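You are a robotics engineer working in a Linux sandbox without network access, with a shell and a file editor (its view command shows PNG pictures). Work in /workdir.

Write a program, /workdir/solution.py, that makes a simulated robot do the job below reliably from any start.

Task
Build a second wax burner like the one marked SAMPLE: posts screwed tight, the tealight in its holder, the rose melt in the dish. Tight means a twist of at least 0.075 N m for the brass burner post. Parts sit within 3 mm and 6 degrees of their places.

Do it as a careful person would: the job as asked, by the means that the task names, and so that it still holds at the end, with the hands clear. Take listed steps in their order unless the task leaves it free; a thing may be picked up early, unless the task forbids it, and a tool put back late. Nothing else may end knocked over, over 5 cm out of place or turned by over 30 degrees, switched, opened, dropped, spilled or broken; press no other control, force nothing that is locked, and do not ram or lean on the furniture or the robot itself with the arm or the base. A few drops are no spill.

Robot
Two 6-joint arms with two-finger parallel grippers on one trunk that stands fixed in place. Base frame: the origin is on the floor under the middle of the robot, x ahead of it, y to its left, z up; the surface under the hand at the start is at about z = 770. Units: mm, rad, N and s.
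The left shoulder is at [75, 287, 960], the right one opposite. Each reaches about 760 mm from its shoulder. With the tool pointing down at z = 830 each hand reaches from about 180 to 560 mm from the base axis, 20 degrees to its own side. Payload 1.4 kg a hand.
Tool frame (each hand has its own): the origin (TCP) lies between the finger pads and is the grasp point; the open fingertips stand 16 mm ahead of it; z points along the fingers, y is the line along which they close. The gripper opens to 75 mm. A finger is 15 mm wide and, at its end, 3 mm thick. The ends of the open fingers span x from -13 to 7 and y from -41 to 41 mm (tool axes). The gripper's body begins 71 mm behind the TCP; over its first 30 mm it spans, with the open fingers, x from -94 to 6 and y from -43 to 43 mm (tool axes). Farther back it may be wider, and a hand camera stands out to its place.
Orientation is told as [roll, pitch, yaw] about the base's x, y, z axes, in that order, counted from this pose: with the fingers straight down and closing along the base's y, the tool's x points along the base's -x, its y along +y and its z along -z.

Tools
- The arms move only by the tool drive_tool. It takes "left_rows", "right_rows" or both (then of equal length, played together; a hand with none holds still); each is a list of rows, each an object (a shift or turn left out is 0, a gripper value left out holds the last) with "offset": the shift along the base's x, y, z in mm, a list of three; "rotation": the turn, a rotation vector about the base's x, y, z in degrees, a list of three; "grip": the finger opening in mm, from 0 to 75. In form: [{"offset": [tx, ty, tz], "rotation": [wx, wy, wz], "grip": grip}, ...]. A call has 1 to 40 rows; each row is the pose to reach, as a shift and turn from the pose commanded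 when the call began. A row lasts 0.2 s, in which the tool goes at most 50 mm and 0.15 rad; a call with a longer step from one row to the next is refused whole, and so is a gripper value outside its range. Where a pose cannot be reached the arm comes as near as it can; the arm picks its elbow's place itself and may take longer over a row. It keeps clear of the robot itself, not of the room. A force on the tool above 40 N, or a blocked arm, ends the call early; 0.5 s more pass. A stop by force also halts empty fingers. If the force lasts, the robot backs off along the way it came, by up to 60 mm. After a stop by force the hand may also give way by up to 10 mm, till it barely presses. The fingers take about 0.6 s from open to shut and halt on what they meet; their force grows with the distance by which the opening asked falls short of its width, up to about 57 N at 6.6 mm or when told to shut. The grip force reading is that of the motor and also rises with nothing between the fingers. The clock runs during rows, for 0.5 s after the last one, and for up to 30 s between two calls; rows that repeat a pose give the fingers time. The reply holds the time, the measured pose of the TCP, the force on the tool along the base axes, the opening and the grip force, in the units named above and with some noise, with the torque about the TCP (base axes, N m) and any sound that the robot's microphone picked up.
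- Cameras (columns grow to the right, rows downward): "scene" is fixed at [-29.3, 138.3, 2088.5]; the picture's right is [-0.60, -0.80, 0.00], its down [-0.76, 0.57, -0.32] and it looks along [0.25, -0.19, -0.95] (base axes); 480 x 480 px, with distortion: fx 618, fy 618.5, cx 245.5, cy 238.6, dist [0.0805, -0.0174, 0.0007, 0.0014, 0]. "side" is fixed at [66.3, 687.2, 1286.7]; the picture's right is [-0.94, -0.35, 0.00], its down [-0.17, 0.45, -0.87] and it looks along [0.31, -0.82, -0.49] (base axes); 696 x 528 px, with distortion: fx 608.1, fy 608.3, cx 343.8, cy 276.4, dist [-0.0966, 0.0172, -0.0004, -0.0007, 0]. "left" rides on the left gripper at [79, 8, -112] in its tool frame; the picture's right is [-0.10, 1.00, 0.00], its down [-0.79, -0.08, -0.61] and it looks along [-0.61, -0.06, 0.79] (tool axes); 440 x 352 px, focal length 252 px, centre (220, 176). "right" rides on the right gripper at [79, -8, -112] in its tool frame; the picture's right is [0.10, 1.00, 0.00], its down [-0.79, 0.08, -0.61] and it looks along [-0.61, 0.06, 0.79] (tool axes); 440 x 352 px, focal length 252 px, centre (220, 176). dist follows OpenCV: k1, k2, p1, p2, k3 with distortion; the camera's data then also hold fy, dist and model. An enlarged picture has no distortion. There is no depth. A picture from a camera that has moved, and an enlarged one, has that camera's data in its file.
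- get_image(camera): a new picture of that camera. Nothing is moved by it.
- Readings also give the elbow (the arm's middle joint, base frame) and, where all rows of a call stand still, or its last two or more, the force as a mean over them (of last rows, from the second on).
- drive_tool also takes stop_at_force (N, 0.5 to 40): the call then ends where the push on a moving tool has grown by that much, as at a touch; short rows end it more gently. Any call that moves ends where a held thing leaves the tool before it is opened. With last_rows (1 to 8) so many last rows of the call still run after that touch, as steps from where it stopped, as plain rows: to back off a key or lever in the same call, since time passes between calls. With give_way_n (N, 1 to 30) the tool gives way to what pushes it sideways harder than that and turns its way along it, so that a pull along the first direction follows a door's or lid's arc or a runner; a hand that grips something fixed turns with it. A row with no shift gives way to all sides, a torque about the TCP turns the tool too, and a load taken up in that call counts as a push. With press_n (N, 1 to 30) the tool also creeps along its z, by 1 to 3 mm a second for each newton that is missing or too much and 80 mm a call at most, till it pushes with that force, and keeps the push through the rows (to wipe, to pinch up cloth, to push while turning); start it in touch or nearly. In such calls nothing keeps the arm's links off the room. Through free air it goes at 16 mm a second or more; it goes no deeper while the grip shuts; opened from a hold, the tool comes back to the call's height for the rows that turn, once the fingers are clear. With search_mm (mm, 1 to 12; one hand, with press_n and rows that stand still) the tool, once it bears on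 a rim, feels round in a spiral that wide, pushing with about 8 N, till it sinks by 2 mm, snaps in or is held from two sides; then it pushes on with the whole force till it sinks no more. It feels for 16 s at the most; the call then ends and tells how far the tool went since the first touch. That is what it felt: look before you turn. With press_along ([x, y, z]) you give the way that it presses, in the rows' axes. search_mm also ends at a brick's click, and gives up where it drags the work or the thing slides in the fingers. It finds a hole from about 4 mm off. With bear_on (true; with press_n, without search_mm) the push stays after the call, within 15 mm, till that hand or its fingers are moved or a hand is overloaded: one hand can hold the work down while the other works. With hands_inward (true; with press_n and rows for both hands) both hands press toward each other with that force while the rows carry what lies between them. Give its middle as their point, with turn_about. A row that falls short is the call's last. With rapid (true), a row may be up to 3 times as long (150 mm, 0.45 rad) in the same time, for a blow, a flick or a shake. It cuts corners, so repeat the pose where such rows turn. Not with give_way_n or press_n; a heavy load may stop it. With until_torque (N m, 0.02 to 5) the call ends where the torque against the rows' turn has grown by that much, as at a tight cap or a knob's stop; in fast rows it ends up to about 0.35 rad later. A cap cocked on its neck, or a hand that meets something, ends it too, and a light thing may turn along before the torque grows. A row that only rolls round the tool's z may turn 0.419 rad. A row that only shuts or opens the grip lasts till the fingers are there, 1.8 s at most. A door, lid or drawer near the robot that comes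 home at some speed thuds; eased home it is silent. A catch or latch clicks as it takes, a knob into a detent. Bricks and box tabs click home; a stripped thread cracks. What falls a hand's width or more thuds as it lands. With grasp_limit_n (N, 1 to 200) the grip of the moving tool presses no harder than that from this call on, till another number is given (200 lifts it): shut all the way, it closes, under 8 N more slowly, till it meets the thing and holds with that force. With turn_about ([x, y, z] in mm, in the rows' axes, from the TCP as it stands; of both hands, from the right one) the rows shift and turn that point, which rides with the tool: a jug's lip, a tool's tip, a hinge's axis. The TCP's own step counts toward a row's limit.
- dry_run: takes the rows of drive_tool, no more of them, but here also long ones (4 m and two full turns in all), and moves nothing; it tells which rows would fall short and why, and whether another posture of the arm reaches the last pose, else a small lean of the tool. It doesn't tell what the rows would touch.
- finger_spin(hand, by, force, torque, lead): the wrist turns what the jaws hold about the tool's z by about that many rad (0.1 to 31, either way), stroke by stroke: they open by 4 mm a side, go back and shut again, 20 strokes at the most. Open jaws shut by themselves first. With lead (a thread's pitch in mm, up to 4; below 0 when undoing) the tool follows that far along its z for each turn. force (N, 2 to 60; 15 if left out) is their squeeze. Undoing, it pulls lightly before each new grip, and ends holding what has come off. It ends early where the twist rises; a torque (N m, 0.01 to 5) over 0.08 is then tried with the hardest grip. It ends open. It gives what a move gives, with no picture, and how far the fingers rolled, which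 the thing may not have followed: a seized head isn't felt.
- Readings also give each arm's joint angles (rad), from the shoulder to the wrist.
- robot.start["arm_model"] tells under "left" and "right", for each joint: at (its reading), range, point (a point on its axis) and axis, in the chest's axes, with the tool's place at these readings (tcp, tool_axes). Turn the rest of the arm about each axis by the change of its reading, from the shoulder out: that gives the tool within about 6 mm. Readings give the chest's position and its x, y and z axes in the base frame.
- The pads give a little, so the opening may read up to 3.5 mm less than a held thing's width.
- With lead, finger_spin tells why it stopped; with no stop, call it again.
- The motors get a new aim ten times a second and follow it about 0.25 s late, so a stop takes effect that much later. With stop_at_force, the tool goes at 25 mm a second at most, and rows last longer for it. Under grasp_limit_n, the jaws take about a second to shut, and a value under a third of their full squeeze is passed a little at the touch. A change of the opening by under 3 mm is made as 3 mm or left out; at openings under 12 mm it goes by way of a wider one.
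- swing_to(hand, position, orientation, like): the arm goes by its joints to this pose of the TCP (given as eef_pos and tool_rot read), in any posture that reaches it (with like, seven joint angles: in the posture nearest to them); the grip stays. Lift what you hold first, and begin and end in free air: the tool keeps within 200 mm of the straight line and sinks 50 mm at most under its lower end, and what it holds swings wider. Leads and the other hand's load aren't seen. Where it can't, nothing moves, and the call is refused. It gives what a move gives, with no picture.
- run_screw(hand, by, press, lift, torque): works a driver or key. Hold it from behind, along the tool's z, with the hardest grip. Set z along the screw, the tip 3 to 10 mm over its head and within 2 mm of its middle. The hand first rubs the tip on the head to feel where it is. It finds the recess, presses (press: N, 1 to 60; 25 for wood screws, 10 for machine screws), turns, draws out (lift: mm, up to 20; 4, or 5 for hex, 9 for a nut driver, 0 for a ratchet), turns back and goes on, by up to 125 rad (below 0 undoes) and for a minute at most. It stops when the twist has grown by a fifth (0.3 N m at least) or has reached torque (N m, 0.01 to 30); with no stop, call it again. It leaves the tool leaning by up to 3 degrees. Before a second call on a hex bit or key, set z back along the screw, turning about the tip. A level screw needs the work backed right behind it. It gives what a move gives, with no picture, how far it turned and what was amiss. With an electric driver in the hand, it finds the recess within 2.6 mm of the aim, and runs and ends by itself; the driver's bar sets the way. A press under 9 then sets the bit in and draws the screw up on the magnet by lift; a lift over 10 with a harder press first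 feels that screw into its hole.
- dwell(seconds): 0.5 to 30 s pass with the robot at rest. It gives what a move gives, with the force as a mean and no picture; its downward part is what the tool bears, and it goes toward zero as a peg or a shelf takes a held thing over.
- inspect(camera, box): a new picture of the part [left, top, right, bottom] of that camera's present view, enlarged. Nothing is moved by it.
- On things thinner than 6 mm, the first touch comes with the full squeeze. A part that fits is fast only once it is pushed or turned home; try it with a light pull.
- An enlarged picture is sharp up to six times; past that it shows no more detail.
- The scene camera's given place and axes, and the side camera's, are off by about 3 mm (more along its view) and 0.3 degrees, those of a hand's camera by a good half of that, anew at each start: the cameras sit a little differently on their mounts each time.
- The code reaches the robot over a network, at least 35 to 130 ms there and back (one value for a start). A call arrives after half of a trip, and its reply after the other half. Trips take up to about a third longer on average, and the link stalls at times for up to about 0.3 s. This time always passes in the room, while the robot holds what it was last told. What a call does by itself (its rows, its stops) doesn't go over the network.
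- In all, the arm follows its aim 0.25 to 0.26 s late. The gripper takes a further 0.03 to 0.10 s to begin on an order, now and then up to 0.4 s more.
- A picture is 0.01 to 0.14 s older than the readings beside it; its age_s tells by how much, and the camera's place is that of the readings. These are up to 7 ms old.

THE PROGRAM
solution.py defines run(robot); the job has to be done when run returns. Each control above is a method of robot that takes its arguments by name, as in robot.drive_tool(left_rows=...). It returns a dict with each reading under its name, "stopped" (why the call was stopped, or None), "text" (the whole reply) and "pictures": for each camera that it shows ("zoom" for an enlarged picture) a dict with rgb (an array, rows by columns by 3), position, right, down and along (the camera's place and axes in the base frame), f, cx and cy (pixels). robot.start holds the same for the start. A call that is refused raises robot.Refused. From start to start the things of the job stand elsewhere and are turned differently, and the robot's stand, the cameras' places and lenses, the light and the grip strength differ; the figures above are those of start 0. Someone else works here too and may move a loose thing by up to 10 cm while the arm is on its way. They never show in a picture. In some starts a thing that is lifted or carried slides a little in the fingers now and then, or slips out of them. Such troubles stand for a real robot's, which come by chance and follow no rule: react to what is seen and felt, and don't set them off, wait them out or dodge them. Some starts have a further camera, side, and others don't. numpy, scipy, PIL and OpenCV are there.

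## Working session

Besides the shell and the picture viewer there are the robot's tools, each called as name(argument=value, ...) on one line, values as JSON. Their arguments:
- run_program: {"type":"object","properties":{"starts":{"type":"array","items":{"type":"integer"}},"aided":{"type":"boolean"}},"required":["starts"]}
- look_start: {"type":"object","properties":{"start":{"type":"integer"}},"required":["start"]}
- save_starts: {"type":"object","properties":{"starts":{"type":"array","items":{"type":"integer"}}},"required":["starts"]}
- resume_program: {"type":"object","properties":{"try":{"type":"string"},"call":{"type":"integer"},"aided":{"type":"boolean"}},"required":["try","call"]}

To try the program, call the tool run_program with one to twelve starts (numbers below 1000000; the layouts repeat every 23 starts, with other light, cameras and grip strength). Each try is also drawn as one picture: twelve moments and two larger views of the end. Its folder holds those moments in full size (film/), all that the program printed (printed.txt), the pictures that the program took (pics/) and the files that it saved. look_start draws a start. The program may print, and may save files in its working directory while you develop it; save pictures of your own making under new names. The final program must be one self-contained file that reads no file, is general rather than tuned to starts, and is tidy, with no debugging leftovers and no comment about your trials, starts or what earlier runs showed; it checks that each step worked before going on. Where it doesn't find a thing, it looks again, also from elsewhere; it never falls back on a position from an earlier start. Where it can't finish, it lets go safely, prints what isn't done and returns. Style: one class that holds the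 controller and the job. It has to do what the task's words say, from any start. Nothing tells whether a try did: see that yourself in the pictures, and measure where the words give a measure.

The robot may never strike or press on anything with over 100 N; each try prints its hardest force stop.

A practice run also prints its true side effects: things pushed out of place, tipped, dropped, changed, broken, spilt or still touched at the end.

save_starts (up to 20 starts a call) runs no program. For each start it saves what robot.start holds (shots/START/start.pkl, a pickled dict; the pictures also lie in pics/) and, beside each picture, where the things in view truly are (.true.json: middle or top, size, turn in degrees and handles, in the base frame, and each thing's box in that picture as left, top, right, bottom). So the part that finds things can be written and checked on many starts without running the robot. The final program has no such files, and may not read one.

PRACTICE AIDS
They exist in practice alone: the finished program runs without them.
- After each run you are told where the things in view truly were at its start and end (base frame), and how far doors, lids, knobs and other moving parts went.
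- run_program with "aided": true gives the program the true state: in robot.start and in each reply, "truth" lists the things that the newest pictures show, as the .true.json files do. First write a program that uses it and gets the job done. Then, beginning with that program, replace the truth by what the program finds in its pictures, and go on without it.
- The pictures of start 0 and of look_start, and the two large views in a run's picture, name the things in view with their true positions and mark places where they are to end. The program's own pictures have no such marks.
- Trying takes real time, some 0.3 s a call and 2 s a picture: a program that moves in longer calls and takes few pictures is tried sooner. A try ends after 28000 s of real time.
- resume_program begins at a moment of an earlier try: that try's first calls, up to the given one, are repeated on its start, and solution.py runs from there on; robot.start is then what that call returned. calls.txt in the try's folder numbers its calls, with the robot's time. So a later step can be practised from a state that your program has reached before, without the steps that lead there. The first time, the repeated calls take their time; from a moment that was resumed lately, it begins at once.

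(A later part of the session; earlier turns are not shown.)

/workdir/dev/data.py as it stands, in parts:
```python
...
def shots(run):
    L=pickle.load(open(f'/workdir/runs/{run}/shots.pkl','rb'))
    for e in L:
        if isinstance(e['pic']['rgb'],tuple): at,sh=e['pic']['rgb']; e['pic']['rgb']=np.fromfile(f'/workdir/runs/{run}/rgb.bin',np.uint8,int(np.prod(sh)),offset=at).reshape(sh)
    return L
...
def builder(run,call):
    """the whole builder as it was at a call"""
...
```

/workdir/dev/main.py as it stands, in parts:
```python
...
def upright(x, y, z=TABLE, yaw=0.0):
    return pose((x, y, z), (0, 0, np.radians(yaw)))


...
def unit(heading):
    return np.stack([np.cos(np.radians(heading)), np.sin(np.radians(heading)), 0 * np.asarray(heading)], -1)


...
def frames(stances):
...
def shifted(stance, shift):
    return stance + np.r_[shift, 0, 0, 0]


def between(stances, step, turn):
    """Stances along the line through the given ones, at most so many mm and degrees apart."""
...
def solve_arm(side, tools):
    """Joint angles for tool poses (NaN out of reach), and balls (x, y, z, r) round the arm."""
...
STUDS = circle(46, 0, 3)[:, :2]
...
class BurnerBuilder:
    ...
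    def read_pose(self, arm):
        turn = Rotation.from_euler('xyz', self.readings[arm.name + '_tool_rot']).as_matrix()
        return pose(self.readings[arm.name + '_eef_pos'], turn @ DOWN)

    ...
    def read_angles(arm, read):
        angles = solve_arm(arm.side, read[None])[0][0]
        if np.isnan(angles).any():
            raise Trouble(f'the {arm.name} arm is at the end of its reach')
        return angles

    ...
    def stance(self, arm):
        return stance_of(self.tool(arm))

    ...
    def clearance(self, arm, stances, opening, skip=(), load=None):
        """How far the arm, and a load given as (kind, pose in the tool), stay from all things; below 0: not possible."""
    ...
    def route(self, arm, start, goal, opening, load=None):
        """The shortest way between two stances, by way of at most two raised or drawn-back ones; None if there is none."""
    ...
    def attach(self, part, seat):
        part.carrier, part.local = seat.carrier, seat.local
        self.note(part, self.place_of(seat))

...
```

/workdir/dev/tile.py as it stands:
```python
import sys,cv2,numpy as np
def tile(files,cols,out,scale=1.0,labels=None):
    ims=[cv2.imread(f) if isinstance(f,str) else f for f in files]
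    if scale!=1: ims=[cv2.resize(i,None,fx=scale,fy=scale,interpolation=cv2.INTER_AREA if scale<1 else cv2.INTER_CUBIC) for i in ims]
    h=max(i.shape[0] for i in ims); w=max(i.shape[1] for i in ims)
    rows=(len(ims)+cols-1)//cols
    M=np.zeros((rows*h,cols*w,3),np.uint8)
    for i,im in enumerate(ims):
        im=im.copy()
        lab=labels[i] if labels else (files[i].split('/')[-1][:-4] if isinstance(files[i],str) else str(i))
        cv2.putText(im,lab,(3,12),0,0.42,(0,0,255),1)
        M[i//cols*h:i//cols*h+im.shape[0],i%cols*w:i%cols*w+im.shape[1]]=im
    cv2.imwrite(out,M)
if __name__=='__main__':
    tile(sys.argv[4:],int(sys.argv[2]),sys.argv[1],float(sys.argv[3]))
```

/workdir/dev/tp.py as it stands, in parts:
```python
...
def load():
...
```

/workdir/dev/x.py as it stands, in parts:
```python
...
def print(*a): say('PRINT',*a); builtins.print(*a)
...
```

```bash
cd /workdir; ls runs/052_start1154; cat dev/hook.py; cat dev/near.py; cat dev/data.py
```

```text
calls.txt
film
film.png
log.txt
moves.pkl
pics
printed.txt
rgb.bin
shots.pkl
solution.py

import builtins, pickle, os, sys, traceback
sys.path.append('/workdir/dev')
np.set_printoptions(precision=2, suppress=True, linewidth=170)
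def say(*a):
    with open('log.txt', 'a') as f: builtins.print(*a, file=f)
START = int(os.getcwd().split('start')[-1]) if 'start' in os.getcwd() else int(os.environ.get('START', 0))
class Spy:
    """keeps every picture with the truth beside it"""
    def __init__(s, robot): s.robot = robot; s.start = robot.start; s.shots = []; s.moves = []; s.tag = ''; s.job = None; s.calls = 0; s.truth = robot.start.get('truth')
    def __getattr__(s, name):
        f = getattr(s.robot, name)
        if name == 'Refused': return f
        def call(**k):
            r = f(**k); s.calls += 1
            if name == 'drive_tool': s.moves.append((s.calls, k, {a: b for a, b in r.items() if a != 'pictures'}))
            if name in ('get_image', 'inspect'):
                arm = [a for a in s.job.arms if a.name == k['camera']]; s.truth = r.get('truth')
                s.shots.append(dict(call=s.calls, cam=k['camera'], tag=s.tag, pic=s.stash(list(r['pictures'].values())[0]), truth=r.get('truth'),
                    arm=arm and Record(**{**vars(arm[0]), 'load': arm[0].load and arm[0].load.name, 'woods': list(arm[0].woods)}), parts={n: Record(**{**vars(p), 'carrier': p.carrier and p.carrier.name}) for n, p in s.job.parts.items()}))
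            if s.calls % 100 == 0: s.save()
            return r
        return call
    def stash(s, pic):
        with open('rgb.bin', 'ab') as f: at = f.tell(); f.write(np.ascontiguousarray(pic['rgb'], np.uint8).tobytes())
        return {**pic, 'rgb': (at, pic['rgb'].shape)}
    def save(s): pickle.dump(s.moves, open('moves.pkl', 'wb')); pickle.dump(s.shots, open('shots.pkl', 'wb'))
from plantest import *
def trial(n,seed,kind):
    rng=np.random.default_rng(seed); j=setup(n,rng); j.work=j.choose_work_spot()
    j.note(j.base,upright(*(j.work[:2,3]+rng.normal(size=2)*18),770,rng.uniform(0,120)))
    def at(name,c,local): p=j.parts[name]; j.attach(p,Record(carrier=j.parts[c],local=local))
    at('holder','base',upright(0,0,16)); at('tealight','holder',upright(0,0,5)); at('ring','base',upright(0,0,105))
    for i,s in enumerate(STUDS,1): at(f'post {i}','base',upright(*s,20))
    if kind=='rose': at('dish','ring',upright(0,0,-.4))
    p=j.parts[kind]; R=SHAPES[kind].radius
    if kind=='dish': j.note(j.parts['rose'],upright(j.counter[0,0]+60,-330))
    while True:
        d=rng.uniform(64+R+3,190); a=rng.uniform(0,360); q=j.base.pose[:3,3]+d*unit(a)
        if q[0]>j.counter[0,0]+R and distances(np.r_[q+[0,0,5],R][None,None],j.obstacles({'counter',kind}))[0]>3: break
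    j.note(p,upright(*q[:2])); seat=Record(carrier=j.parts['dish' if kind=='rose' else 'ring'],local=upright(0,0,SEATS[kind][1]))
    pl=j.plan_transfer(p,seat); s=None
    if not pl: s=j.plan_stop(p,[p.pose,j.place_of(seat)],seat,-np.inf); pl=s and j.plan_transfer(p,s)
    return f'{kind} {n} d{d:.0f} a{a:.0f} x{q[0]-j.counter[0,0]:.0f}', 'NONE' if not pl else ('~' if s else '')+'%s %.0f'%(j.stance_on(p.pose,pl.turn,pl.hold)[3:].round(),pl.merit)
if __name__=='__main__':
    for seed in range(int(sys.argv[2]),int(sys.argv[3])):
        r=trial(seed%23,seed,sys.argv[1])
        if r[1][0]!='[': print(seed,*r,flush=True)
import pickle,glob,sys,os,numpy as np,cv2
sys.path.append('/workdir/dev')
from tile import tile
np.set_printoptions(precision=2,suppress=True,linewidth=170)
def shots(run):
    L=pickle.load(open(f'/workdir/runs/{run}/shots.pkl','rb'))
    for e in L:
        if isinstance(e['pic']['rgb'],tuple): at,sh=e['pic']['rgb']; e['pic']['rgb']=np.fromfile(f'/workdir/runs/{run}/rgb.bin',np.uint8,int(np.prod(sh)),offset=at).reshape(sh)
    return L
def bgr(e): return e['pic']['rgb'][:,:,::-1].copy()
def show(ims,cols=4,scale=1.,labels=None): tile(ims,cols,'/workdir/dev/t.png',scale,labels)
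import main as M
from main import *
def start_of(run): return int(run.split('start')[1])
def view_of(e,errors=None,wood=None):
    arm=Record(**vars(e['arm']))
    if errors is not None:
        arm.errors=errors
    j=BurnerBuilder.__new__(BurnerBuilder)
    read=j.camera_of(e['pic'])@inverse(arm.mount); tool=j.true_pose(arm,read)
    v=make_view(e['pic'],tool@arm.eye,tool,arm.opening); v.tool=tool; v.read=read; v.arm=arm; v.rgb=e['pic']['rgb']
    v.wood=wood if wood is not None else arm.wood if getattr(arm,'wood',None) is not None else wood_tone(v,[])
    return v
NAMES={'base':'slate burner base','ring':'wooden burner ring','dish':'melting dish','holder':'tealight holder','tealight':'tealight','rose':'wax rose melt','post':'brass burner post','block':'post block','sample':'sample wax burner'}
def truths(L):
    out={}
    for e in L:
        for t in e['truth'] or []:
            for k,n in NAMES.items():
                if t['name']==n: out.setdefault(k,{})[tuple(t['centre'])]=upright(*t['centre'][:2],t['foot_top_z'][0],t['yaw']+(90 if k in('base','ring','sample') else 0))
    return {k:list(v.values()) for k,v in out.items()}
def draw(v,things,z=2,mask=True):
    im=cv2.resize(v.rgb[:,:,::-1],None,fx=z,fy=z,interpolation=cv2.INTER_CUBIC); eye=v.camera[:3,3]
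    for m,f in things:
        P=carry(f,outline(m,carry(inverse(f),eye))[0]); P=P[~hidden(P,eye,things)]
        for u in (project(v,P)+.5)*z-.5: cv2.circle(im,(int(round(u[0])),int(round(u[1]))),1 if z>1 else 0,(0,255,0),-1)
    if mask: cv2.drawContours(im,cv2.findContours(cv2.resize(v.free.astype(np.uint8),None,fx=z,fy=z),cv2.RETR_LIST,cv2.CHAIN_APPROX_NONE)[0],-1,(255,255,0),1)
    return im
RUNS=sorted(os.path.basename(p) for p in glob.glob('/workdir/runs/014_*'))
def replay(e):
    """a builder and a view as they were at a shot"""
    j=BurnerBuilder.__new__(BurnerBuilder); j.parts={n:Record(**vars(p)) for n,p in e['parts'].items()}
    for p in j.parts.values(): p.carrier=p.carrier and j.parts[p.carrier]
    j.base=j.parts['base']; a=e['arm']; v=view_of(e,wood=np.median(a.woods,0) if a.woods else None); v.arm.load=v.arm.load and j.parts[v.arm.load]
    return j,v
def shot(L,c): return [e for e in L if e['call']==c][0]
def builder(run,call):
    """the whole builder as it was at a call"""
    import mock
    L=shots(run); e=[e for e in L if e['call']<=call][-1]; j=BurnerBuilder(mock.Robot(start_of(run)))
    j.parts={n:Record(**vars(p)) for n,p in e['parts'].items()}
    for p in j.parts.values(): p.carrier=p.carrier and j.parts[p.carrier]
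    j.base=j.parts['base']; j.work=j.base.pose
    for a in j.arms:
        old=[x['arm'] for x in L if x['call']<=call and x['arm'].name==a.name][-1]
        for k in('errors','hold','woods','mount','eye','opening'): setattr(a,k,getattr(old,k))
        a.load=old.load and j.parts[old.load] if e['arm'].name==a.name else None
    j.lay_out(); return j
```

```bash
cd /workdir; cat src/a_geometry.py
```

```text
"""Builds a wax burner like the sample: posts, tealight, ring, dish and rose melt.

Lengths are in mm. A pose is a 4 x 4 matrix. A stance is a hand's pose written as
(x, y, z, heading, tilt, bank), the angles in degrees; a positive tilt points the
fingers forward along the heading. A part's pose has its origin in the middle of its foot.
"""
from itertools import product
from types import SimpleNamespace as Record

import cv2
import numpy as np
from scipy.ndimage import binary_fill_holes
from scipy.optimize import least_squares
from scipy.sparse import coo_matrix
from scipy.sparse.csgraph import dijkstra
from scipy.spatial import cKDTree
from scipy.spatial.transform import Rotation

TABLE = 770.0
SIDES = {'left': 1, 'right': -1}
DOWN = np.diag([-1.0, 1.0, -1.0])


class Trouble(Exception):
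    """A step that did not work out."""


# ---------------------------------------------------------------- poses

def pose(place=(0, 0, 0), turn=(0, 0, 0)):
    """The pose with this origin and this rotation vector or matrix."""
    turn = np.asarray(turn, float)
    result = np.eye(4)
    result[:3, :3] = turn if turn.ndim == 2 else cv2.Rodrigues(turn)[0]
    result[:3, 3] = place
    return result


def upright(x, y, z=TABLE, yaw=0.0):
    return pose((x, y, z), (0, 0, np.radians(yaw)))


def lying(x, y, z, yaw, lean=90.0):
    """The pose of a part on its side, with its top toward the yaw."""
    return upright(x, y, z, yaw) @ pose(turn=(0, np.radians(lean), 0))


def levelled(frame, z):
    return upright(*frame[:2, 3], z, yaw_of(frame))


def inverse(frame):
    return pose(-frame[:3, :3].T @ frame[:3, 3], frame[:3, :3].T)


def carry(frame, points):
    return np.asarray(points, float) @ frame[:3, :3].T + frame[:3, 3]


def twist(frame):
    """A pose as six numbers: its origin and its rotation vector."""
    return np.r_[frame[:3, 3], Rotation.from_matrix(frame[:3, :3]).as_rotvec()]


def yaw_of(frame):
    return np.degrees(np.arctan2(frame[1, 0], frame[0, 0]))


def lean_of(frame):
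    return np.degrees(np.arccos(np.clip(frame[2, 2], -1, 1)))


def wrap(angle, period=360):
    return (angle + period / 2) % period - period / 2


def unit(heading):
    return np.stack([np.cos(np.radians(heading)), np.sin(np.radians(heading)), 0 * np.asarray(heading)], -1)


def gap(one, other):
    """The level distance between two poses."""
    return np.linalg.norm(one[:2, 3] - other[:2, 3])


def sighted_miss(eye, point, goal):
    """Where a point seems to lie from a goal if it is at the goal's height, and how that changes per mm of height."""
    ray = (point - eye) / (point[2] - eye[2])
    return point - goal - ray * (point - goal)[2], ray


def frames(stances):
    stances = np.asarray(stances, float)
    flat = stances.reshape(-1, 6)
    result = np.tile(np.eye(4), (len(flat), 1, 1))
    result[:, :3, :3] = Rotation.from_euler('ZYX', flat[:, 3:] * [1, -1, 1], degrees=True).as_matrix() @ DOWN
    result[:, :3, 3] = flat[:, :3]
    return result.reshape(stances.shape[:-1] + (4, 4))


def stance_of(frame):
    return np.r_[frame[:3, 3], Rotation.from_matrix(frame[:3, :3] @ DOWN).as_euler('ZYX', degrees=True) * [1, -1, 1]]


def shifted(stance, shift):
    return stance + np.r_[shift, 0, 0, 0]


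def between(stances, step, turn):
    """Stances along the line through the given ones, at most so many mm and degrees apart."""
    result = []
    for one, other in zip(stances, stances[1:]):
        way = other - one
        count = int(max(np.linalg.norm(way[:3]) / step, np.linalg.norm(way[3:]) / turn)) + 1
        result.extend(one + way * (i + 1) / count for i in range(count))
    return np.array(result)


def cheapest_way(places, costs, first, last, spacing):
    """The numbers of the places of a lattice along which the way costs least; None if all ways are barred."""
    pairs = cKDTree(places).query_pairs(1.8 * spacing, output_type='ndarray')
    pairs = pairs[np.isfinite(costs[pairs]).all(1)]
    weights = np.linalg.norm(places[pairs[:, 0]] - places[pairs[:, 1]], axis=1) * costs[pairs].sum(1)
    onward = dijkstra(coo_matrix((weights, pairs.T), (len(places),) * 2), False, last, True)[1]
    way = [first]
    while way[-1] not in (last, -9999):
        way.append(onward[way[-1]])
    return way if way[-1] == last else None


def sway(top, depth, radius):
    """Shifts that go round a small circle while they sink from a height to a depth."""
    rows = np.arange(30)
    return (np.interp(rows, (0, 5, 24, 29), (0, radius, radius, 0))[:, None] * unit(60.0 * rows)
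            + np.outer(np.interp(rows, (0, 24), (top, -depth)), (0, 0, 1)))


# ---------------------------------------------------------------- the arm

UPPER_ARM, FOREARM, BEND, WRIST_LINK = 264.0, np.hypot(245, 60), np.arctan2(60, 245), 74.0
WRIST = np.array([-44.0, 0.0, -166.3])
JOINT_LOW = np.array([-2.0, -1.5, 0.52, -1.52, -1.4, -2.03])
JOINT_HIGH = np.array([2.0, 2.0, 2.8, 1.52, 1.4, 2.03])


def solve_arm(side, tools):
    """Joint angles for tool poses (NaN out of reach), and balls (x, y, z, r) round the arm."""
    axes = tools[:, :3, :3]
    shoulder = np.array([60.0, 300.0 * side, 960.0])
    wrist = tools[:, :3, 3] + axes @ WRIST
    azimuth = np.arctan2(wrist[:, 1] - shoulder[1], wrist[:, 0] - shoulder[0])
    ahead, across = unit(np.degrees(azimuth)), unit(np.degrees(azimuth) + 90)
    sway = np.sum(axes[:, :, 2] * across, 1)
    link = axes[:, :, 2] - across * sway[:, None]
    link /= np.linalg.norm(link, axis=1, keepdims=True)
    outward = np.cross(link, across)
    knuckle = wrist - WRIST_LINK * link
    far, high = np.sum((knuckle - shoulder) * ahead, 1) - 20, knuckle[:, 2] - shoulder[2]
    span = np.hypot(far, high)
    with np.errstate(invalid='ignore'):
        upper = np.arctan2(high, far) + np.arccos((UPPER_ARM ** 2 + span ** 2 - FOREARM ** 2) / (2 * UPPER_ARM * span))
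    fore = np.arctan2(high - UPPER_ARM * np.sin(upper), far - UPPER_ARM * np.cos(upper)) - BEND
    angles = np.c_[azimuth, np.pi / 2 - upper, upper - fore, fore - np.arctan2(link[:, 2], np.sum(link * ahead, 1)),
                   np.arcsin(sway), np.arctan2(-np.sum(axes[:, :, 1] * outward, 1), -np.sum(axes[:, :, 0] * outward, 1))]
    elbow = shoulder + ahead * (20 + UPPER_ARM * np.cos(upper))[:, None] + np.outer(UPPER_ARM * np.sin(upper), [0, 0, 1])
    balls = [(knuckle + 18 * across, 36), (knuckle - 18 * across, 36), (wrist + 60 * outward, 39), (wrist, 34),
             ((wrist + knuckle) / 2 + 45 * outward, 30)]
    balls += [(knuckle + (elbow - knuckle) * share, 38) for share in (0.2, 0.4, 0.7)]
    return angles, np.stack([np.c_[middle, np.full(len(tools), radius)] for middle, radius in balls], 1)


def from_trunk(side, balls):
    """For each set of balls, the least distance to the robot's own stand and to the pillar under a shoulder."""
    x, y, z, radius = np.moveaxis(balls, -1, 0)
    deck = np.hypot((x - 116).clip(0), (z - 812).clip(0)) - 63
    pillar = np.hypot(np.hypot(x - 60, y - 300 * side), (z - 935).clip(0)) - 80
    return (np.minimum(deck, pillar) - radius).min(1)


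def tool_at(side, angles):
    return (pose((60, 300 * side, 960), (0, 0, angles[0])) @ pose((20, 0, 0), (0, angles[1], 0))
            @ pose((0, 0, UPPER_ARM), (0, angles[2] - np.pi / 2, 0)) @ pose((245, 0, 60), (0, angles[3] - np.pi / 2, 0))
            @ pose((0, 0, -WRIST_LINK), (angles[4], 0, 0)) @ pose(turn=(0, 0, angles[5])) @ pose(WRIST, DOWN))


def sag(angles):
    """How far the joints give under the arm's own weight."""
    _, lift, elbow, pitch, sway, _ = angles.T
    none = 0 * lift
    return np.radians([none, 0.53 * np.sin(lift), none, 0.83 * np.sin(lift + elbow + pitch), -0.64 * np.sin(sway), none]).T


def stand(side, errors):
    """An arm's errors are six joint offsets, then a shift and a lean of its shoulder; this gives the latter as a pose."""
    shoulder = np.array([60.0, 300.0 * side, 960.0])
    return pose(shoulder + errors[6:9], (*errors[9:], 0)) @ pose(-shoulder)


def true_tool(side, angles, errors):
    return stand(side, errors) @ tool_at(side, angles + errors[:6] + sag(angles))


# A finger is a flat web; for each depth along the tool's z: its back edge's x and its thickness.
WEB = [(16, -6, 3), (5, -15, 5), (-7, -26, 8), (-20, -37, 12), (-35, -50, 16), (-46, -72, 19), (-56, -94, 20),
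       (-68, -94, 20)]
FINGERTIPS = [(6, 0, 16), (-6, 0, 16)]
CAMERA = [(x, y, z) for x, z in ((88.5, -104.7), (69.5, -119.3), (103.1, -123.7), (84.1, -138.3)) for y in (-20, 0, 20)]


def finger_points(opening):
    return np.array([(x, side * (opening / 2 + out), z) for side in (1, -1) for z, back, thick in WEB
                     for x in np.linspace(6, back, 2 + (6 - back) // 18) for out in (0, thick)])


def hand_balls(opening):
    """Balls (x, y, z, r) in the tool's frame that stand for the fingers, the gripper and its camera."""
    body = [(x, y, -71, 0) for x in np.linspace(6, -94, 7) for y in np.linspace(-43, 43, 6)]
    body += [(x, y, -92, 20) for x in (-14, -74) for y in (-24, 24)] + [(-44, 0, -120, 34)]
    camera = [(*corner, 1) for corner in CAMERA] + [(48, 0, -122, 12), (22, 0, -126, 12)]
    fingers = finger_points(opening)
    return np.vstack([np.c_[fingers, np.zeros(len(fingers))], body, camera])


def righted(hold):
    """The hold that keeps the hand off the counter if a part has drooped in the fingers; it swings back as it is set down."""
    for swing in np.radians(np.arange(0, 17, 2)):
        result = pose((0, 0, 15), (0, -swing, 0)) @ pose((0, 0, -15)) @ hold
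        if carry(inverse(result), CAMERA)[:, 2].min() > 5:
            return result
    return hold


def prism(frame, top, radius=0.0, half=(0, 0), bottom=0.0):
    """An obstacle: an upright box with rounded sides, as a row of numbers."""
    return [*frame[:2, 3], np.radians(yaw_of(frame)), *half, radius, bottom, top]


def distances(balls, prisms):
    """For each set of balls, the least distance to any of the obstacles."""
    x, y, z, radius = np.moveaxis(balls.astype(np.float32), -1, 0)
    least = np.full(len(balls), 99.0)
    for px, py, yaw, half_x, half_y, rounding, bottom, top in np.array(prisms, np.float32):
        along = np.abs((x - px) * np.cos(yaw) + (y - py) * np.sin(yaw)) - half_x
        across = np.abs((y - py) * np.cos(yaw) - (x - px) * np.sin(yaw)) - half_y
        level = np.hypot(along.clip(0), across.clip(0)) + np.maximum(along, across).clip(None, 0) - rounding
        high = np.maximum(z - top, bottom - z)
        apart = np.hypot(level.clip(0), high.clip(0)) + np.maximum(level, high).clip(None, 0)
        least = np.minimum(least, (apart - radius).min(1))
    return least
```

```bash
cd /workdir/dev; cat > /tmp/q.py <<'E'
from data import *
run='052_start1154'
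j=builder(run,562)
mv=pickle.load(open(f'/workdir/runs/{run}/moves.pkl','rb'))
a=j.arms[0]
for c,k,r in mv[-9:]:
    j.readings.update(r); print(c,j.stance(a),r['left_joint angles'],r['stopped'],r['text'][-200:] if 'reach' in r['text'] else '')
p=j.parts['post 3']; a.load=None; a.opening=r['left_opening']
j.attach(p,Record(carrier=j.base,local=upright(*STUDS[2],24)))
s=j.stance(a)
print(j.clearance(a,[s],a.opening), j.read_angles(a,j.read_pose(a)))
for name in list(j.parts)+list(j.furniture):
    print(name,j.clearance(a,[s],a.opening,{name}))
for d in ([0,0,12],[0,0,35],[0,0,70],[-50,0,0],[0,50,0],[0,50,35],[30,0,20]):
    print(d,j.clearance(a,between([s,shifted(s,d)],9,4),a.opening))
E
PYTHONPATH=.:$PYTHONPATH python3 /tmp/q.py
```

```text
556 [350.91 -74.69 854.25  31.61  50.37   1.57] [1.127, 0.991, 0.0, 0.955, 1.349, 2.445, 1.758] None 
557 [351.31 -75.61 855.15  32.01  50.21   1.28] [1.127, 0.991, 0.0, 0.949, 1.349, 2.443, 1.756] None 
559 [351.9  -76.33 850.13  31.75  49.96   0.9 ] [1.126, 0.988, 0.0, 0.974, 1.312, 2.442, 1.742] None 
560 [351.92 -74.55 849.06  31.73  50.03   1.68] [1.126, 0.997, 0.0, 0.962, 1.333, 2.442, 1.752] None 
561 [352.86 -74.47 836.82  32.14  50.36   0.56] [1.126, 0.995, 0.0, 1.018, 1.264, 2.449, 1.747] None 
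563 [353.17 -74.87 836.41  32.14  50.54   0.56] [1.126, 0.998, 0.0, 1.014, 1.264, 2.45, 1.749] None 
564 [352.57 -74.89 838.01  31.75  50.54   1.07] [1.127, 1.0, 0.0, 1.002, 1.281, 2.45, 1.749] None 
565 [352.46 -73.72 839.24  31.77  50.37   1.29] [1.124, 0.998, 0.0, 1.002, 1.286, 2.447, 1.751] None 
566 [350.46 -76.84 867.33  31.38  50.37   1.57] [1.131, 0.99, 0.0, 0.906, 1.398, 2.445, 1.754] None 
[3.87] [-1.13  0.99  0.91  1.4   0.88  1.75]
sample [3.87]
base [3.87]
block [3.87]
post 1 [3.87]
post 2 [3.87]
post 3 [18.8]
dish [3.87]
holder [3.87]
tealight [3.87]
rose [3.87]
ring [3.87]
counter [3.87]
back wall [3.87]
shelf [3.87]
side panel [3.87]
jug [3.87]
things beyond the jug [3.87]
[0, 0, 12] [4.08 4.2 ]
[0, 0, 35] [ 4.08  4.2   4.28 -1.07]
[0, 0, 70] [  4.08   4.2    4.28  -1.07  -6.76 -12.88 -99.   -99.  ]
[-50, 0, 0] [ 0.69 -3.65  0.82  7.97 12.95  7.4 ]
[0, 50, 0] [-1.83 -3.66 -6.55 -1.84  2.76  7.89]
[0, 50, 35] [-0.92 -3.11 -0.15  1.38  8.86 17.33 25.44]
[30, 0, 20] [ 0.67 -2.26 -0.06  2.31  6.93]
```

```bash
cd /workdir/dev; cat >> /tmp/q.py <<'E'
print('---')
for back in (20,35,50,110):
  for rise in (-20,0,12,35):
    d=-unit(s[3])*back+[0,0,rise]
    W=between([s,shifted(s,d)],9,4)
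    print(back,rise,j.clearance(a,W,a.opening), solve_arm(1,frames(W[-1:]))[0])
print(j.route(a,s,np.array([270,400,980,0,15,0.]),a.opening))
E
PYTHONPATH=.:$PYTHONPATH python3 /tmp/q.py | sed -n '/---/,$p'
```

```text
---
20 -20 [3.8  3.65 4.21 6.16] [[-1.17  1.04  0.9   1.41  0.86  1.82]]
20 0 [4.08 3.97 6.16] [[-1.17  1.03  0.85  1.47  0.86  1.82]]
20 12 [4.08 3.97 0.4 ] [[-1.17  1.02  0.81  1.52  0.86  1.82]]
20 35 [  3.68   4.36   0.12  -6.68 -13.93] [[-1.17  1.03  0.71  1.61  0.86  1.82]]
35 -20 [ 4.    4.04  6.73 10.44  8.1 ] [[-1.2   1.07  0.85  1.47  0.85  1.87]]
35 0 [ 3.7   4.97  3.19 -2.42] [[-1.2   1.06  0.79  1.54  0.85  1.87]]
35 12 [ 4.    4.04  2.49 -3.31 -9.39] [[-1.2   1.06  0.74  1.58  0.85  1.87]]
35 35 [  3.97   3.98  -1.23  -8.54 -99.   -99.  ] [[-1.2   1.07  0.63  1.69  0.85  1.87]]
50 -20 [  3.75   4.66   9.24   5.78   2.14 -16.65] [[-1.23  1.11  0.78  1.53  0.85  1.91]]
50 0 [  3.75   4.66   3.97  -1.33  -6.88 -12.76] [[-1.23  1.1   0.71  1.61  0.85  1.91]]
50 12 [  3.75   4.66   0.66  -5.88 -12.81 -99.  ] [[-1.23  1.1   0.66  1.66  0.85  1.91]]
50 35 [  4.17   4.08  -2.24  -9.95 -99.   -99.   -99.  ] [[-1.23  1.13  0.52  1.77  0.85  1.91]]
110 -20 [  3.73   4.75   6.2    1.69  -3.03  -8.01 -14.88 -99.   -99.   -99.   -99.   -99.   -99.  ] [[-1.34   nan   nan   nan  0.81  2.08]]
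110 0 [  3.73   4.75   3.73  -1.67  -7.32 -13.33 -99.   -99.   -99.   -99.   -99.   -99.   -99.  ] [[-1.34   nan   nan   nan  0.81  2.08]]
110 12 [  3.73   4.75   2.21  -3.74 -10.01 -99.   -99.   -99.   -99.   -99.   -99.   -99.   -99.  ] [[-1.34   nan   nan   nan  0.81  2.08]]
110 35 [  3.74   4.75  -0.76  -7.86 -99.   -99.   -99.   -99.   -99.   -99.   -99.   -99.   -99.  ] [[-1.34   nan   nan   nan  0.81  2.08]]
None
```

```bash
cd /workdir/dev; ./lg ../runs/052_start1151 | grep -n -B28 -A22 '!!!' | cut -c1-150; ./lg ../runs/052_start1152 | grep -B12 -A14 '!!!' | cut -c1-150
```

```text
126- ~ 252 z870 [-0.4 -0.4 -1.5] [0.2, 0.7, 0.4]
127- plan right [404. 28. 868. 106. 12. 0.] [ 10. -34. 38.] 33 140
128- . 253 r base Mz -0.01 0.78 0.78 0.73 [-1. -0.5 0.5] -63.8
129- left 3.3
130- ~ 262 z869 [ 0.4 -0.3 1.1] [-1.1, -1.1, 0]
131- clasp 263 post 13.9
132- . 267 r base Mz 0.03 0.79 0.79 0.72 [-2.6 1.1 0.8] -63.6
133- left 2.9
134- ~ 272 z869 [0.1 0.3 1.2] [-2.5, -2.1, 0.2]
135- clasp 273 post 13.8
136- . 277 r base Mz -0.07 0.77 0.77 0.74 [-2.3 0.3 0.3] -65.5
137- left 2.4
138- ~ 287 z868 [-0.4 -0.6 0.4] [0.7, 1, 0.2]
139- clasp 288 post 13.8
140- . 292 r base Mz -0.03 0.78 0.78 0.73 [-2.1 0.8 0.5] -67.4
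141- left 2.1
142- ~ 294 z868 [ 0.1 0.6 -0.1] [-0.9, -1.4, -0.8]
143- clasp 295 post 13.9
144- . 299 r base Mz -0.04 0.79 0.79 0.70 [-2.8 0.3 0.5] -71.5
145- left 1.9
146- ~ 301 z868 [ 0.4 -0.6 0.8] [-1.9, -0.4, 0.3]
147- clasp 302 post 13.8
148- . 306 r base Mz -0.05 0.76 0.76 0.72 [-2. 0. 0.6] -75.0
149- left 1.4
150- ~ 309 z868 [ 0.6 -0.5 0.3] [-6.2, -3.4, -1.2]
151- clasp 310 post 13.8
152- . 314 r base Mz -0.05 0.53 0.53 0.70 [-2.1 0.9 0.2] -80.4
153- s 314 post 1 None 
154:314 !!! measure_thread Trouble(post 1 does not stand on its stud)
155-314 602s search 
156-319 616s spot_fallen post 1
157- fallen 323 False
158-325 625s spot_fallen post 1
159- fallen 329 (array([394.5, 10. , 792.4]), array([-0.01, -0.01, 1. ]), array([ 1.2, -1.4, 0.4]))
160-329 630s mount_post 
161-329 630s screw post 1 
162- . 332 l base Mz -0.04 0.72 0.72 0.91 [-1.3 -1. 0.7] -78.5
163- ~ 339 z889 [ 0.9 -0.2 1.1] [-3.2, 3.6, -0.7]
164- . 340 l base Mz -0.02 0.76 0.76 0.88 [-0.7 0.1 0.1] -78.4
165- ~ 349 z869 [-0.5 -0.5 0.2] [-5, 5.5, -2.4]
166- plan left [391. 10. 869. 41. 12. 0.] [ 0. 0. 48.] 34 140
167- . 350 l base Mz -0.08 0.75 0.75 0.85 [-0.6 -0. -0.3] -78.5
168- left 2.8
169- ~ 352 z868 [-0.1 0.3 -0.4] [-3.4, 3.8, -1.3]
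170- clasp 353 post 13.9
171- . 357 l base Mz -0.04 0.76 0.76 0.85 [-0.2 0. 0.4] -78.0
172- left 1.9
173- ~ 362 z868 [-0.3 -0.4 -1.5] [-4.1, 3.2, -0.7]
174- clasp 363 post 13.8
175- . 367 l base Mz -0.06 0.76 0.76 0.85 [0.6 0.4 0.4] -77.5
176- left 1.0
 ~ 259 z869 [-0.2 -0.1 -1.5] [-1, -0.8, -0.6]
 clasp 260 post 13.9
 . 264 r base Mz -0.06 0.73 0.73 0.92 [-1.3 0.6 1.3] -48.0
 left 2.5
 ~ 266 z869 [ 0.2 -0. -0.5] [1.8, 1.1, -0.4]
 clasp 267 post 13.8
 . 271 r base Mz -0.03 0.72 0.72 0.92 [-2.1 1.2 1.2] -49.9
 left 2.1
 ~ 273 z869 [ 0.1 0.5 -0.2] [-0.6, 1.1, -0.3]
 clasp 274 post 13.8
 . 278 r base Mz -0.05 None None None
 . 279 r base Mz -0.05 None None None
279 !!! measure_seat Trouble(the base is not where it was)
279 514s search 
 . 285 l base Mz -0.01 0.77 0.77 1.00 [-1.5 -1.3 1.2] -54.3
 . 287 l base Mz -0.03 0.72 0.72 0.90 [-0.7 -1. 1.6] -54.4
287 537s mount_post 
287 537s screw post 1 
 . 290 r base Mz 0.0 0.66 0.66 0.96 [-1. 0.9 1.3] -53.5
 ~ 292 z888 [-0.8 -0. -1.3] [-0.4, 0.2, 0.8]
 . 293 r base Mz -0.01 0.67 0.67 0.95 [-1.2 0.8 1.2] -53.5
 ~ 294 z869 [0.1 0.4 0.6] [0, -0.1, 0.5]
 plan right [358. -73. 869. 57. 12. 0.] [ 0. 0. 48.] 32 130
 . 295 r base Mz 0.0 0.67 0.67 0.89 [-1. 0.7 1.1] -53.5
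 left 1.7
 ~ 296 z868 [-0.6 -0.4 0.1] [0.1, -0.8, -1.1]
 clasp 297 post 13.8
```

```bash
cd /workdir; cat src/d_finding.py
```

```text
    # ------------------------------------------------------------ finding things

    def riders(self, part):
        return [other for other in self.parts.values() if other.carrier is part]

    def family(self, part):
        return [part] + [member for rider in self.riders(part) for member in self.family(rider)]

    def note(self, part, frame):
        """Notes where a part is, and with it all that it carries."""
        part.pose = frame
        for rider in self.riders(part):
            self.note(rider, None if frame is None else frame @ rider.local)

    def looks_of(self, part):
        return joined(SHAPES[part.kind], [(self.looks_of(rider), rider.local) for rider in self.riders(part)])

    def things_besides(self, part):
        family = self.family(part)
        return [(SHAPES[other.kind], other.pose) for other in self.parts.values()
                if other.pose is not None and not any(other is member for member in family)]

    def covers(self, view, part):
        """The other things that may hide a part in this view."""
        load = view.arm.load
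        held = [(SHAPES[load.kind], view.tool @ view.arm.hold)] if load and load is not part else []
        return self.things_besides(part) + held

    def marks_of(self, part):
        if part.kind == 'ring':
            return [SHAPES['hole']] * 3
        if part.kind != 'base':
            return None
        posts = [rider for rider in self.riders(part) if rider.kind == 'post']
        tall = joined(shape(0, 0), [(SHAPES['post'], upright(0, 0, SEATS['post'][1]))])
        return [tall if any(gap(post.local, upright(*stud)) < 5 for post in posts) else SHAPES['stud'] for stud in STUDS]

    def symmetry(self, part):
        """The least turn after which a part looks the same."""
        posts = [rider.local for rider in self.riders(part) if rider.kind == 'post']
        if part.kind == 'block':
            return 180 if sum(local[0, 3] for local in posts) ** 2 < 100 else 360
        return 360 if part.kind == 'sample' or len(posts) % 3 else 120

    def turns_of(self, part):
        """The turns at which to look for a part that may lie any way round."""
        marked = part.kind == 'block' or any(rider.kind == 'post' for rider in self.riders(part))
        return range(0, self.symmetry(part), 10) if marked else [0]

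    @staticmethod
    def resting(part):
        """A part's pose, made to stand level or to lie flat where it nearly does."""
        frame, model, lean = part.pose, SHAPES[part.kind], lean_of(part.pose)
        if lean < 50:
            return frame if lean > 5 else levelled(frame, frame[2, 3])
        middle, yaw = carry(frame, (0, 0, model.height / 2)), np.degrees(np.arctan2(frame[1, 2], frame[0, 2]))
        if part.kind == 'post' and abs(lean - 90) < 4 and middle[2] < TABLE + model.radius + 3:
            lean, middle[2] = 90, TABLE + model.radius
        return lying(*middle, yaw, lean) @ pose((0, 0, -model.height / 2))

    @staticmethod
    def is_askew(part):
        """Whether a loose part leans, lies on its side, or lies on something."""
        return part.pose is not None and not part.carrier and (lean_of(part.pose) > 5 or part.pose[2, 3] > TABLE + 3.5)

    def spread_of(self, part):
        if self.is_askew(part):
            return 2, 2, 2, 1.5, 1.5, 2 if part.kind == 'ring' else 0.01
        return 4, 4, 1.5 if part.carrier or part.kind == 'base' else 0.5, 0.3, 0.3, {'base': 2, 'ring': 2, 'block': 6}.get(part.kind, 0.01)

    def recognise(self, view, part, guesses, reach, spread=None):
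        """A part's fit in a view, within reach of the guessed poses; None if it does not show there."""
        seen = examine(view, self.looks_of(part), guesses, grid(reach, reach, 3 + reach / 80),
                       spread or self.spread_of(part), self.covers(view, part), self.marks_of(part))
        return seen if seen and seen.score > 0.42 else None

    def close_up(self, arm, part, frame, margin):
        model = self.looks_of(part)
        return self.snap(arm, carry(frame, (0, 0, model.height / 2)), np.hypot(model.radius, model.height / 2) + margin)

    def locate(self, arm, part, guesses=None, spread=None):
        """Measures a part's place anew from where the hand is, looking wider if it has been moved; gives the view or None."""
        guess = self.resting(part) if part.carrier or self.is_askew(part) else levelled(part.pose, TABLE)
        view = self.close_up(arm, part, guess, 35 if guesses else 12)
        seen = self.recognise(view, part, guesses or [guess], 9, spread)
        if not seen or seen.match < 0.7:
            fits = [fit(view, self.looks_of(part), one, spread or self.spread_of(part), self.covers(view, part), 4)
                    for one in guesses or [guess]]
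            seen = max([one for one in fits if one.match > max(0.62, 1 - 2 * one.shown)] + [seen] * bool(seen),
                       key=lambda one: one.match, default=None)
        if not seen and not (part.carrier or guesses or self.is_askew(part)):
            turned = [guess @ upright(0, 0, 0, wrap(turn)) for turn in self.turns_of(part)]
            wide = self.recognise(self.snap(arm), part, turned, 120)
            view = wide and self.close_up(arm, part, wide.pose, 12)
            seen = wide and self.recognise(view, part, [wide.pose], 9)
        if not seen:
            return None
        turn = yaw_of(inverse(guess) @ seen.pose)
        self.note(part, seen.pose @ upright(0, 0, 0, wrap(turn, self.symmetry(part)) - turn))
        return view

    def keep_sight(self, arm, part, *hints):
        """Like locate, but a part that does not show counts as lost."""
        view = self.locate(arm, part, *hints)
        if view is None:
            self.lost.append(part)
            raise Trouble(f'the {part.name} is not where it was')
        return view

    def visit(self, part, *wishes):
        """Takes a hand to look at a part from near by; gives its arm."""
        arm, stance = self.viewpoint(part, *wishes)
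        if arm is None:
            raise Trouble(f'no hand can look at the {part.name}')
        self.travel(arm, stance, None if arm.load else 75)
        return arm

    def lookouts(self, cells):
        """Stances from which to survey the counter, each with its arm and the cells that it shows."""
        result = []
        for arm in [arm for arm in self.arms if not arm.load]:
            stances = box((250, 310, 370, 430), arm.side * np.arange(-80, 430, 100), (960, 1020, 1080))
            stances = np.array([[*place, heading, tilt, 0] for place in stances for heading in (-45, 0, 45) for tilt in (0, 15, 30, 42)])
            view = make_view(self.robot.start['pictures'][arm.name], arm.eye, np.eye(4), 75)
            for stance in stances[self.clearance(arm, stances, 75) > 25]:
                local = carry(inverse(frames(stance)), cells[:, None] + circle(50, 0, 5))
                shown = (sample(view.free, project(view, local)) > 0.5).all(1)
                result.append((arm, stance, shown * np.clip(2.5 - np.linalg.norm(local[:, 0], axis=1) / 220, 0, 1)))
        return result

    def search(self, parts, around=(450, 0), spread=None, fallen=False):
        """Looks over the counter from ever new places until these parts are found; fallen ones may lie anyhow."""
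        for arm in self.arms:
            self.withdraw(arm)
        for part in parts:
            self.note(part, None)
        middle, half = self.counter.mean(0), np.ptp(self.counter, axis=0) / 2
        cells = grid(*half - 25, 30) + [*middle, TABLE + 15]
        worth = 0.15 + np.exp(-np.sum((cells[:, :2] - around) ** 2, 1) / 200 ** 2)
        lookouts = self.lookouts(cells)
        last = self.arms[0]
        for _ in range(18):
            missing = [part for part in parts if part.pose is None]
            if not missing or not lookouts:
                break
            last, stance, shown = lookouts.pop(np.argmax([worth @ shown * (1 if arm is last else 0.75) for arm, _, shown in lookouts]))
            self.travel(last, stance, 75)
            worth *= 1 - 0.9 * shown
            view = self.snap(last)
            for part in missing:
                if part.kind != 'post':
                    self.spot(view, part, spread, 0.62 if fallen else 0)
                if fallen and part.pose is None:
                    self.spot_fallen(view, part)
            for part in missing:
                if part.pose is not None and not spread and not self.is_askew(part) and not self.locate(self.visit(part, last), part):
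                    self.note(part, None)
        missing = [part.name for part in parts if part.pose is None]
        if missing:
            raise Trouble('not found: ' + ', '.join(missing))

    def look_alikes(self, part):
        """The other known things that share a part's tone."""
        return [(SHAPES[other.kind], other.pose) for other in self.parts.values() if other.pose is not None and other is not part
                and (other.kind == 'sample' or SHAPES[other.kind].paint[0][0] == SHAPES[part.kind].paint[0][0])]

    def counter_shifts(self, view, step):
        """A grid over as much of the counter as a view shows."""
        shifts = grid(*np.ptp(self.counter, axis=0) / 2, step) + [*self.counter.mean(0), 0]
        return shifts[sample(view.free, project(view, shifts + [0, 0, TABLE + 15])) > 0.5]

    def spot(self, view, part, spread, least):
        """Takes a closer look at the places in a survey picture where a part may stand."""
        turns = self.turns_of(part)
        shifts = self.counter_shifts(view, 4 if len(turns) == 1 else 8)
        known = [one for other in self.parts.values() if other.pose is not None for one in self.bulk(other)]
        shifts = shifts[distances(np.c_[shifts + [0, 0, TABLE], np.zeros(len(shifts))][:, None], known) > 8]
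        guesses = [upright(0, 0, yaw=turn) for turn in turns]
        for guess in likely_poses(without(view, self.look_alikes(part)), self.looks_of(part), guesses, shifts, count=2):
            seen = self.recognise(self.close_up(view.arm, part, guess, 25), part, [guess], 20, spread)
            if seen and seen.shown > 0.55 and seen.score > least:
                self.note(part, levelled(seen.pose, TABLE))
                return

    def spot_fallen(self, view, part):
        """Looks in a survey picture for a part that may lie anyhow."""
        model, shifts = SHAPES[part.kind], self.counter_shifts(view, 5)
        middle = np.array([0, 0, model.height / 2])
        if part.kind == 'post':
            guesses = [lying(0, 0, TABLE + height, yaw, lean) @ pose(-middle)
                       for height, lean, step in ((10, 90, 15), (30, 68, 20)) for yaw in range(0, 360, step)]
            guesses.append(upright(0, 0, TABLE + 12))
        else:
            guesses = [upright(0, 0, TABLE + height) for height in (0, 20, 60, 115)]
            guesses += [pose((0, 0, TABLE + model.radius / 4), 0.25 * unit(way)) for way in range(0, 360, 45)]
        for guess in likely_poses(without(view, self.look_alikes(part)), model, guesses, shifts, count=1):
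            part.pose, found = guess, None
            try:
                found = self.look_across(view, part, [pose(carry(guess, middle) - carry(one, middle)) @ one for one in guesses])
            finally:
                self.note(part, found)

    def look_across(self, view, part, guesses):
        """The pose of a part that a view shows, from a second view across the first; None if that does not bear it out."""
        model, middle = SHAPES[part.kind], (0, 0, SHAPES[part.kind].height / 2)
        point = carry(part.pose, middle)
        first, ray = self.close_up(view.arm, part, part.pose, 35), point - view.camera[:3, 3]
        arm, stance = self.viewpoint(part, view.arm, 20, ray / np.linalg.norm(ray))
        if arm is None:
            return None
        self.travel(arm, stance, None if arm.load else 75)
        depths = np.outer(np.arange(TABLE + 4, TABLE + 150, 2) - point[2], ray / ray[2])
        for guess in likely_poses(without(self.snap(arm), self.look_alikes(part)), model, guesses, depths, count=1):
            sights = [(one, self.covers(one, part)) for one in (first, self.close_up(arm, part, guess, 35))]
            found = place_freely(sights, model, carry(guess, middle), 50 if part.kind == 'ring' else 180)
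            if found is not None:
                reversible = part.kind in ('holder', 'tealight')
                return end_for_end(model, found) if reversible and lean_of(found) > 120 else found
        self.withdraw(arm)
        return None

    # ------------------------------------------------------------ getting to know the arms and the place

    def find_camera_mount(self, arm):
        """Corrects a hand camera's place by where it sees its own fingers."""
        for tilt in (None, 25, 10):
            if tilt:
                self.travel(arm, np.array([330, 200 * arm.side, 960, 0, tilt, 0]))
            view = self.snap(arm)
            view.free[2:-2, 2:-2] = 1
            seen = fit(view, SHAPES['fingers'], view.tool, (3, 3, 3, 0.1, 0.1, 0.1), reach=3.5)
            if seen.match > 0.72:
                arm.eye = inverse(seen.pose) @ view.camera
                return
        raise Trouble(f'the {arm.name} camera does not show its fingers')

    def calibrate(self, count, spread):
        """Works out both arms' errors from views of the base; tells whether the views agree."""
        sightings = []
        for arm in self.arms:
            for stance in self.varied_views(arm, self.base.pose[:3, 3] + [0, 0, 15], count):
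                self.travel(arm, stance, 75)
                view = self.close_up(arm, self.base, self.base.pose, 10 + 2 * spread[0])
                sightings.append(Record(view=view, spot=len(self.spots),
                                        seen=self.recognise(view, self.base, [self.base.pose], 4 * spread[0], spread)))
        before = [arm.errors for arm in self.arms], list(self.spots)
        self.spots.append(self.base.pose)
        self.adjust(self.sightings + sightings)
        for sighting in sightings:
            view = sighting.view
            view.camera = self.true_pose(view.arm, view.read) @ view.arm.eye
            view.inward = inverse(view.camera)
            seen = fit(view, self.looks_of(self.base), self.spots[-1], (3, 3, 3, 1, 1, 2), self.covers(view, self.base), 2)
            sighting.seen = seen if seen.match > 0.55 and seen.shown > 0.6 else None
            sighting.view = Record(arm=view.arm, read=view.read, inward=view.inward)
        if all(sum(bool(one.seen) for one in sightings if one.view.arm is arm) >= 0.7 * count for arm in self.arms):
            self.sightings += sightings
            self.adjust(self.sightings)
            self.note(self.base, self.spots[-1])
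            return True
        for arm, errors in zip(self.arms, before[0]):
            arm.errors = errors
        self.spots = before[1]
        return False

    def adjust(self, sightings):
        """Fits the arms' errors and the base's places to the sightings.

        An arm pointing down reads its fingertips' place well in the middle of its range, and their height all round.
        """
        usual = np.r_[np.radians([0.4, 0.5, 0.7, 2.5, 2.5, 2.5]), 12, 10, 6, np.radians([0.4, 1.0])]
        noise = np.diag(np.r_[0.6, 0.6, 0.4, np.radians([0.1, 0.1, 1.0])] ** 2)
        terms = [(int(one.view.arm is self.arms[1]), one.spot, self.read_angles(one.view.arm, one.view.read),
                  one.view.arm.eye @ one.view.inward @ one.seen.pose, np.linalg.cholesky(np.linalg.inv(one.seen.doubt + noise)).T)
                 for one in sightings if one.seen]
        anchors = [(which, frames([x, y * arm.side, 880, 0, 0, 0]), np.array([level, level, 1.0]))
                   for which, arm in enumerate(self.arms) for x, y, level in ((430, 280, 1.2), (330, 100, 4), (280, 400, 4))]
        anchors = [(which, self.read_angles(self.arms[which], tool), tool[:3, 3], doubt) for which, tool, doubt in anchors]

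        def unpack(values):
            return values[:22].reshape(2, 11) * usual, [upright(x, y, TABLE, yaw) for x, y, yaw in values[22:].reshape(-1, 3)]

        def misfit(values):
            errors, spots = unpack(values)
            result = [values[:22]]
            for which, angles, place, doubt in anchors:
                result.append((true_tool(self.arms[which].side, angles, errors[which])[:3, 3] - place) / doubt)
            for which, spot, angles, seen, weights in terms:
                miss = inverse(spots[spot]) @ true_tool(self.arms[which].side, angles, errors[which]) @ seen
                result.append(weights @ np.r_[miss[:3, 3], -miss[1, 2], miss[0, 2], np.radians(wrap(yaw_of(miss), 120))])
            return np.concatenate(result)

        start = np.concatenate([arm.errors / usual for arm in self.arms] + [[*spot[:2, 3], yaw_of(spot)] for spot in self.spots])
        errors, self.spots = unpack(least_squares(misfit, start, loss='soft_l1', f_scale=1.5, ftol=1e-4).x)
        for arm, values in zip(self.arms, errors):
            arm.errors = values

    def learn_arms(self):
        rough = (12, 12, 12, 4, 4, 2)
        for arm in self.arms:
            self.find_camera_mount(arm)
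        self.search([self.base], spread=rough)
        if not self.calibrate(9, rough):
            raise Trouble('the views of the base do not agree')

    def find_things(self):
        if self.parts['sample'].pose is None:
            self.search([self.parts['sample']], (650, -230))
        self.lay_out()
        self.search([part for part in self.parts.values() if part.pose is None and not part.carrier])

    def lay_out(self):
        """Notes the furniture, which stands in a fixed way round the sample."""
        x, y = self.parts['sample'].pose[:2, 3]
        self.counter = np.array([[x - 377, y - 290], [x + 83, y + 640]])
        self.furniture = {
            'counter': prism(upright(x, y), TABLE - 0.5, half=(2000, 2000), bottom=-1000),
            'back wall': prism(upright(x + 575, y), 2000, half=(500, 2000)),
            'shelf': prism(upright(x + 398, y), 2000, half=(500, 2000), bottom=TABLE + 311),
            'side panel': prism(upright(x + 360, y + 660), 2000, half=(500, 30)),
            'jug': prism(upright(x - 218, y - 353), TABLE + 125, 75),
            'things beyond the jug': prism(upright(x, y - 680), TABLE + 300, half=(400, 250))}
```

```bash
cd /workdir/dev; ls; grep -n "TIGHT\|THREAD\|PITCH\|RELEASE\|CRAMPED\|ROOMY\|FAIR" ../src/b_vision.py; sed -n '/^HANDLING/,/^$/p' ../src/b_vision.py; python3 - <<'E'
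import pickle
L=pickle.load(open('/workdir/runs/052_start1151/shots.pkl','rb')) if 0 else None
E
cat > /tmp/q.py <<'E'
from data import *
L=pickle.load(open('/workdir/runs/052_start1151/shots.pkl','rb'))
print([e['truth'] for e in L if e['call']==357][0][:3])
E
PYTHONPATH=.:$PYTHONPATH python3 /tmp/q.py
```

```text
__pycache__
body_body.py
bodyfit.py
brief
cal.pkl
cal.py
cal14.pkl
cal2.pkl
calx.pkl
cams.py
collect.py
core.py
data.py
dims.py
drops_body.py
err15.pkl
fit1.py
fit2.py
g15.pkl
gather.py
gfit.py
hist.py
hold_body.py
hook.py
hyst.py
ins_body.py
job.py
kin.py
lay.pkl
lay.py
lay2.py
lg
m_left.png
m_scene.png
m_side.png
main.py
meas.py
mk
mklay.py
mkx
mock.py
mon
mont.py
mover.py
near.py
o1.txt
o2.txt
ov.py
peek.py
pk.py
pk2.py
pk3.py
plantest.py
plot.py
reach.py
reach2.py
rect.py
rest_body.py
rose_body.py
seen.pkl
seen2.pkl
stiff.py
sub.py
survey.py
t.png
t.py
t1.py
t2.png
t2.py
t3.py
t4.py
t5.py
t6.py
t7.py
t8.py
t9.py
tile.py
tones.py
tp.py
trace.py
x.py
99:THREAD, PITCH, STUD_TOP = 4.0, 1.0, 28.6
116:RELEASE = 9
117:TIGHT = 0.12
119:CRAMPED, ROOMY, FAIR = 3.0, 16.0, 17.0
HANDLING = {kind: Record(**dict(zip(('opening', 'width', 'force', 'heights', 'tilts', 'stages', 'sway', 'surround'), values)))
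            for kind, values in {
                'holder': (68, 48, 25, (7, 11), (20, 10, 30, 0, 40), (40, 13), (8, 5, 2.5), 4),
                'post': (36, 15, 57, (60, 42, 78), (30, 20, 40, 10, 50), (31, 18), (8, 7, 2.5), 0),
                'tealight': (58, 38, 6, (11.5,), (6, 2, 12), (112, 50, 17), None, 11),
                'ring': (50, 32.5, 25, (3.7,), (0, 10, 20, 30, 40), (38, 18), (13, 3, 2), 0),
                'dish': (75, 62, 18, (15,), (20, 10, 30, 0, 40), (40, 16), (6, 3, 2), 11.4),
                'rose': (45, 31, 6, (16, 19), (15, 5, 25, 35), (45, 12), None, 0),
                'stud': (24, 5.7, 57, (3.5,), (30, 20, 40, 10), (), None, 0)}.items()}
# Further tilts, only for putting a part on the counter: to fetch it from an awkward place, and to turn it up or round if it lies.
FAR_TILTS, LYING_TILTS = (25, 40, 47, 53, -12, -24), (62, 54, 70, 115, -65, 135, -45)
LIFT = {'post': 24}
RELEASE = 9
TIGHT = 0.12
TURNS = np.arange(0, 360, 10)
CRAMPED, ROOMY, FAIR = 3.0, 16.0, 17.0
FOOTPRINTS = {'block': (85, 30), 'sample': (80, 70)}
BLOCK_HOLES = [upright(x, 0, 6) for x in (-55, 0, 55)]
SHAPES['rose head'] = shape(**{**vars(SHAPES['rose']), 'foot': None,
                               'rims': [(0, 0, 10, 15), (0, 0, 21, 16.4), (0, 0, 28.5, 13.6), (0, 0, 33.5, 6.5)]})
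SHAPES['base'] = joined(SHAPES['base'], [(SHAPES['stud'], upright(x, y, 0)) for x, y in STUDS])
SHAPES['sample'] = joined(shape(105, 151, paint=[('white', box([-72], (-38, -12, 12, 38), (12, 34)))]), [
    (SHAPES['base'], upright(11, 0, 6)), (SHAPES['holder'], upright(11, 0, 22)), (SHAPES['ring'], upright(11, 0, 111)),
    (SHAPES['dish'], upright(11, 0, 110)), *[(SHAPES['post'], upright(11 + x, y, 26)) for x, y in STUDS]])

[{'name': 'slate burner base', 'centre': [383.0, 56.0, 784.0], 'size': [128.0, 128.0, 29.0], 'yaw': 72.0, 'tilt': 0, 'foot_top_z': [770.0, 799.0]}, {'name': 'tealight holder', 'centre': [383.0, 56.0, 793.0], 'size': [48.0, 48.0, 14.0], 'yaw': -18.0, 'tilt': 0, 'foot_top_z': [786.0, 800.0]}, {'name': 'tealight', 'centre': [553.0, -251.0, 778.0], 'size': [38.0, 38.0, 17.0], 'yaw': 162.0, 'tilt': 0, 'foot_top_z': [770.0, 787.0]}]
```

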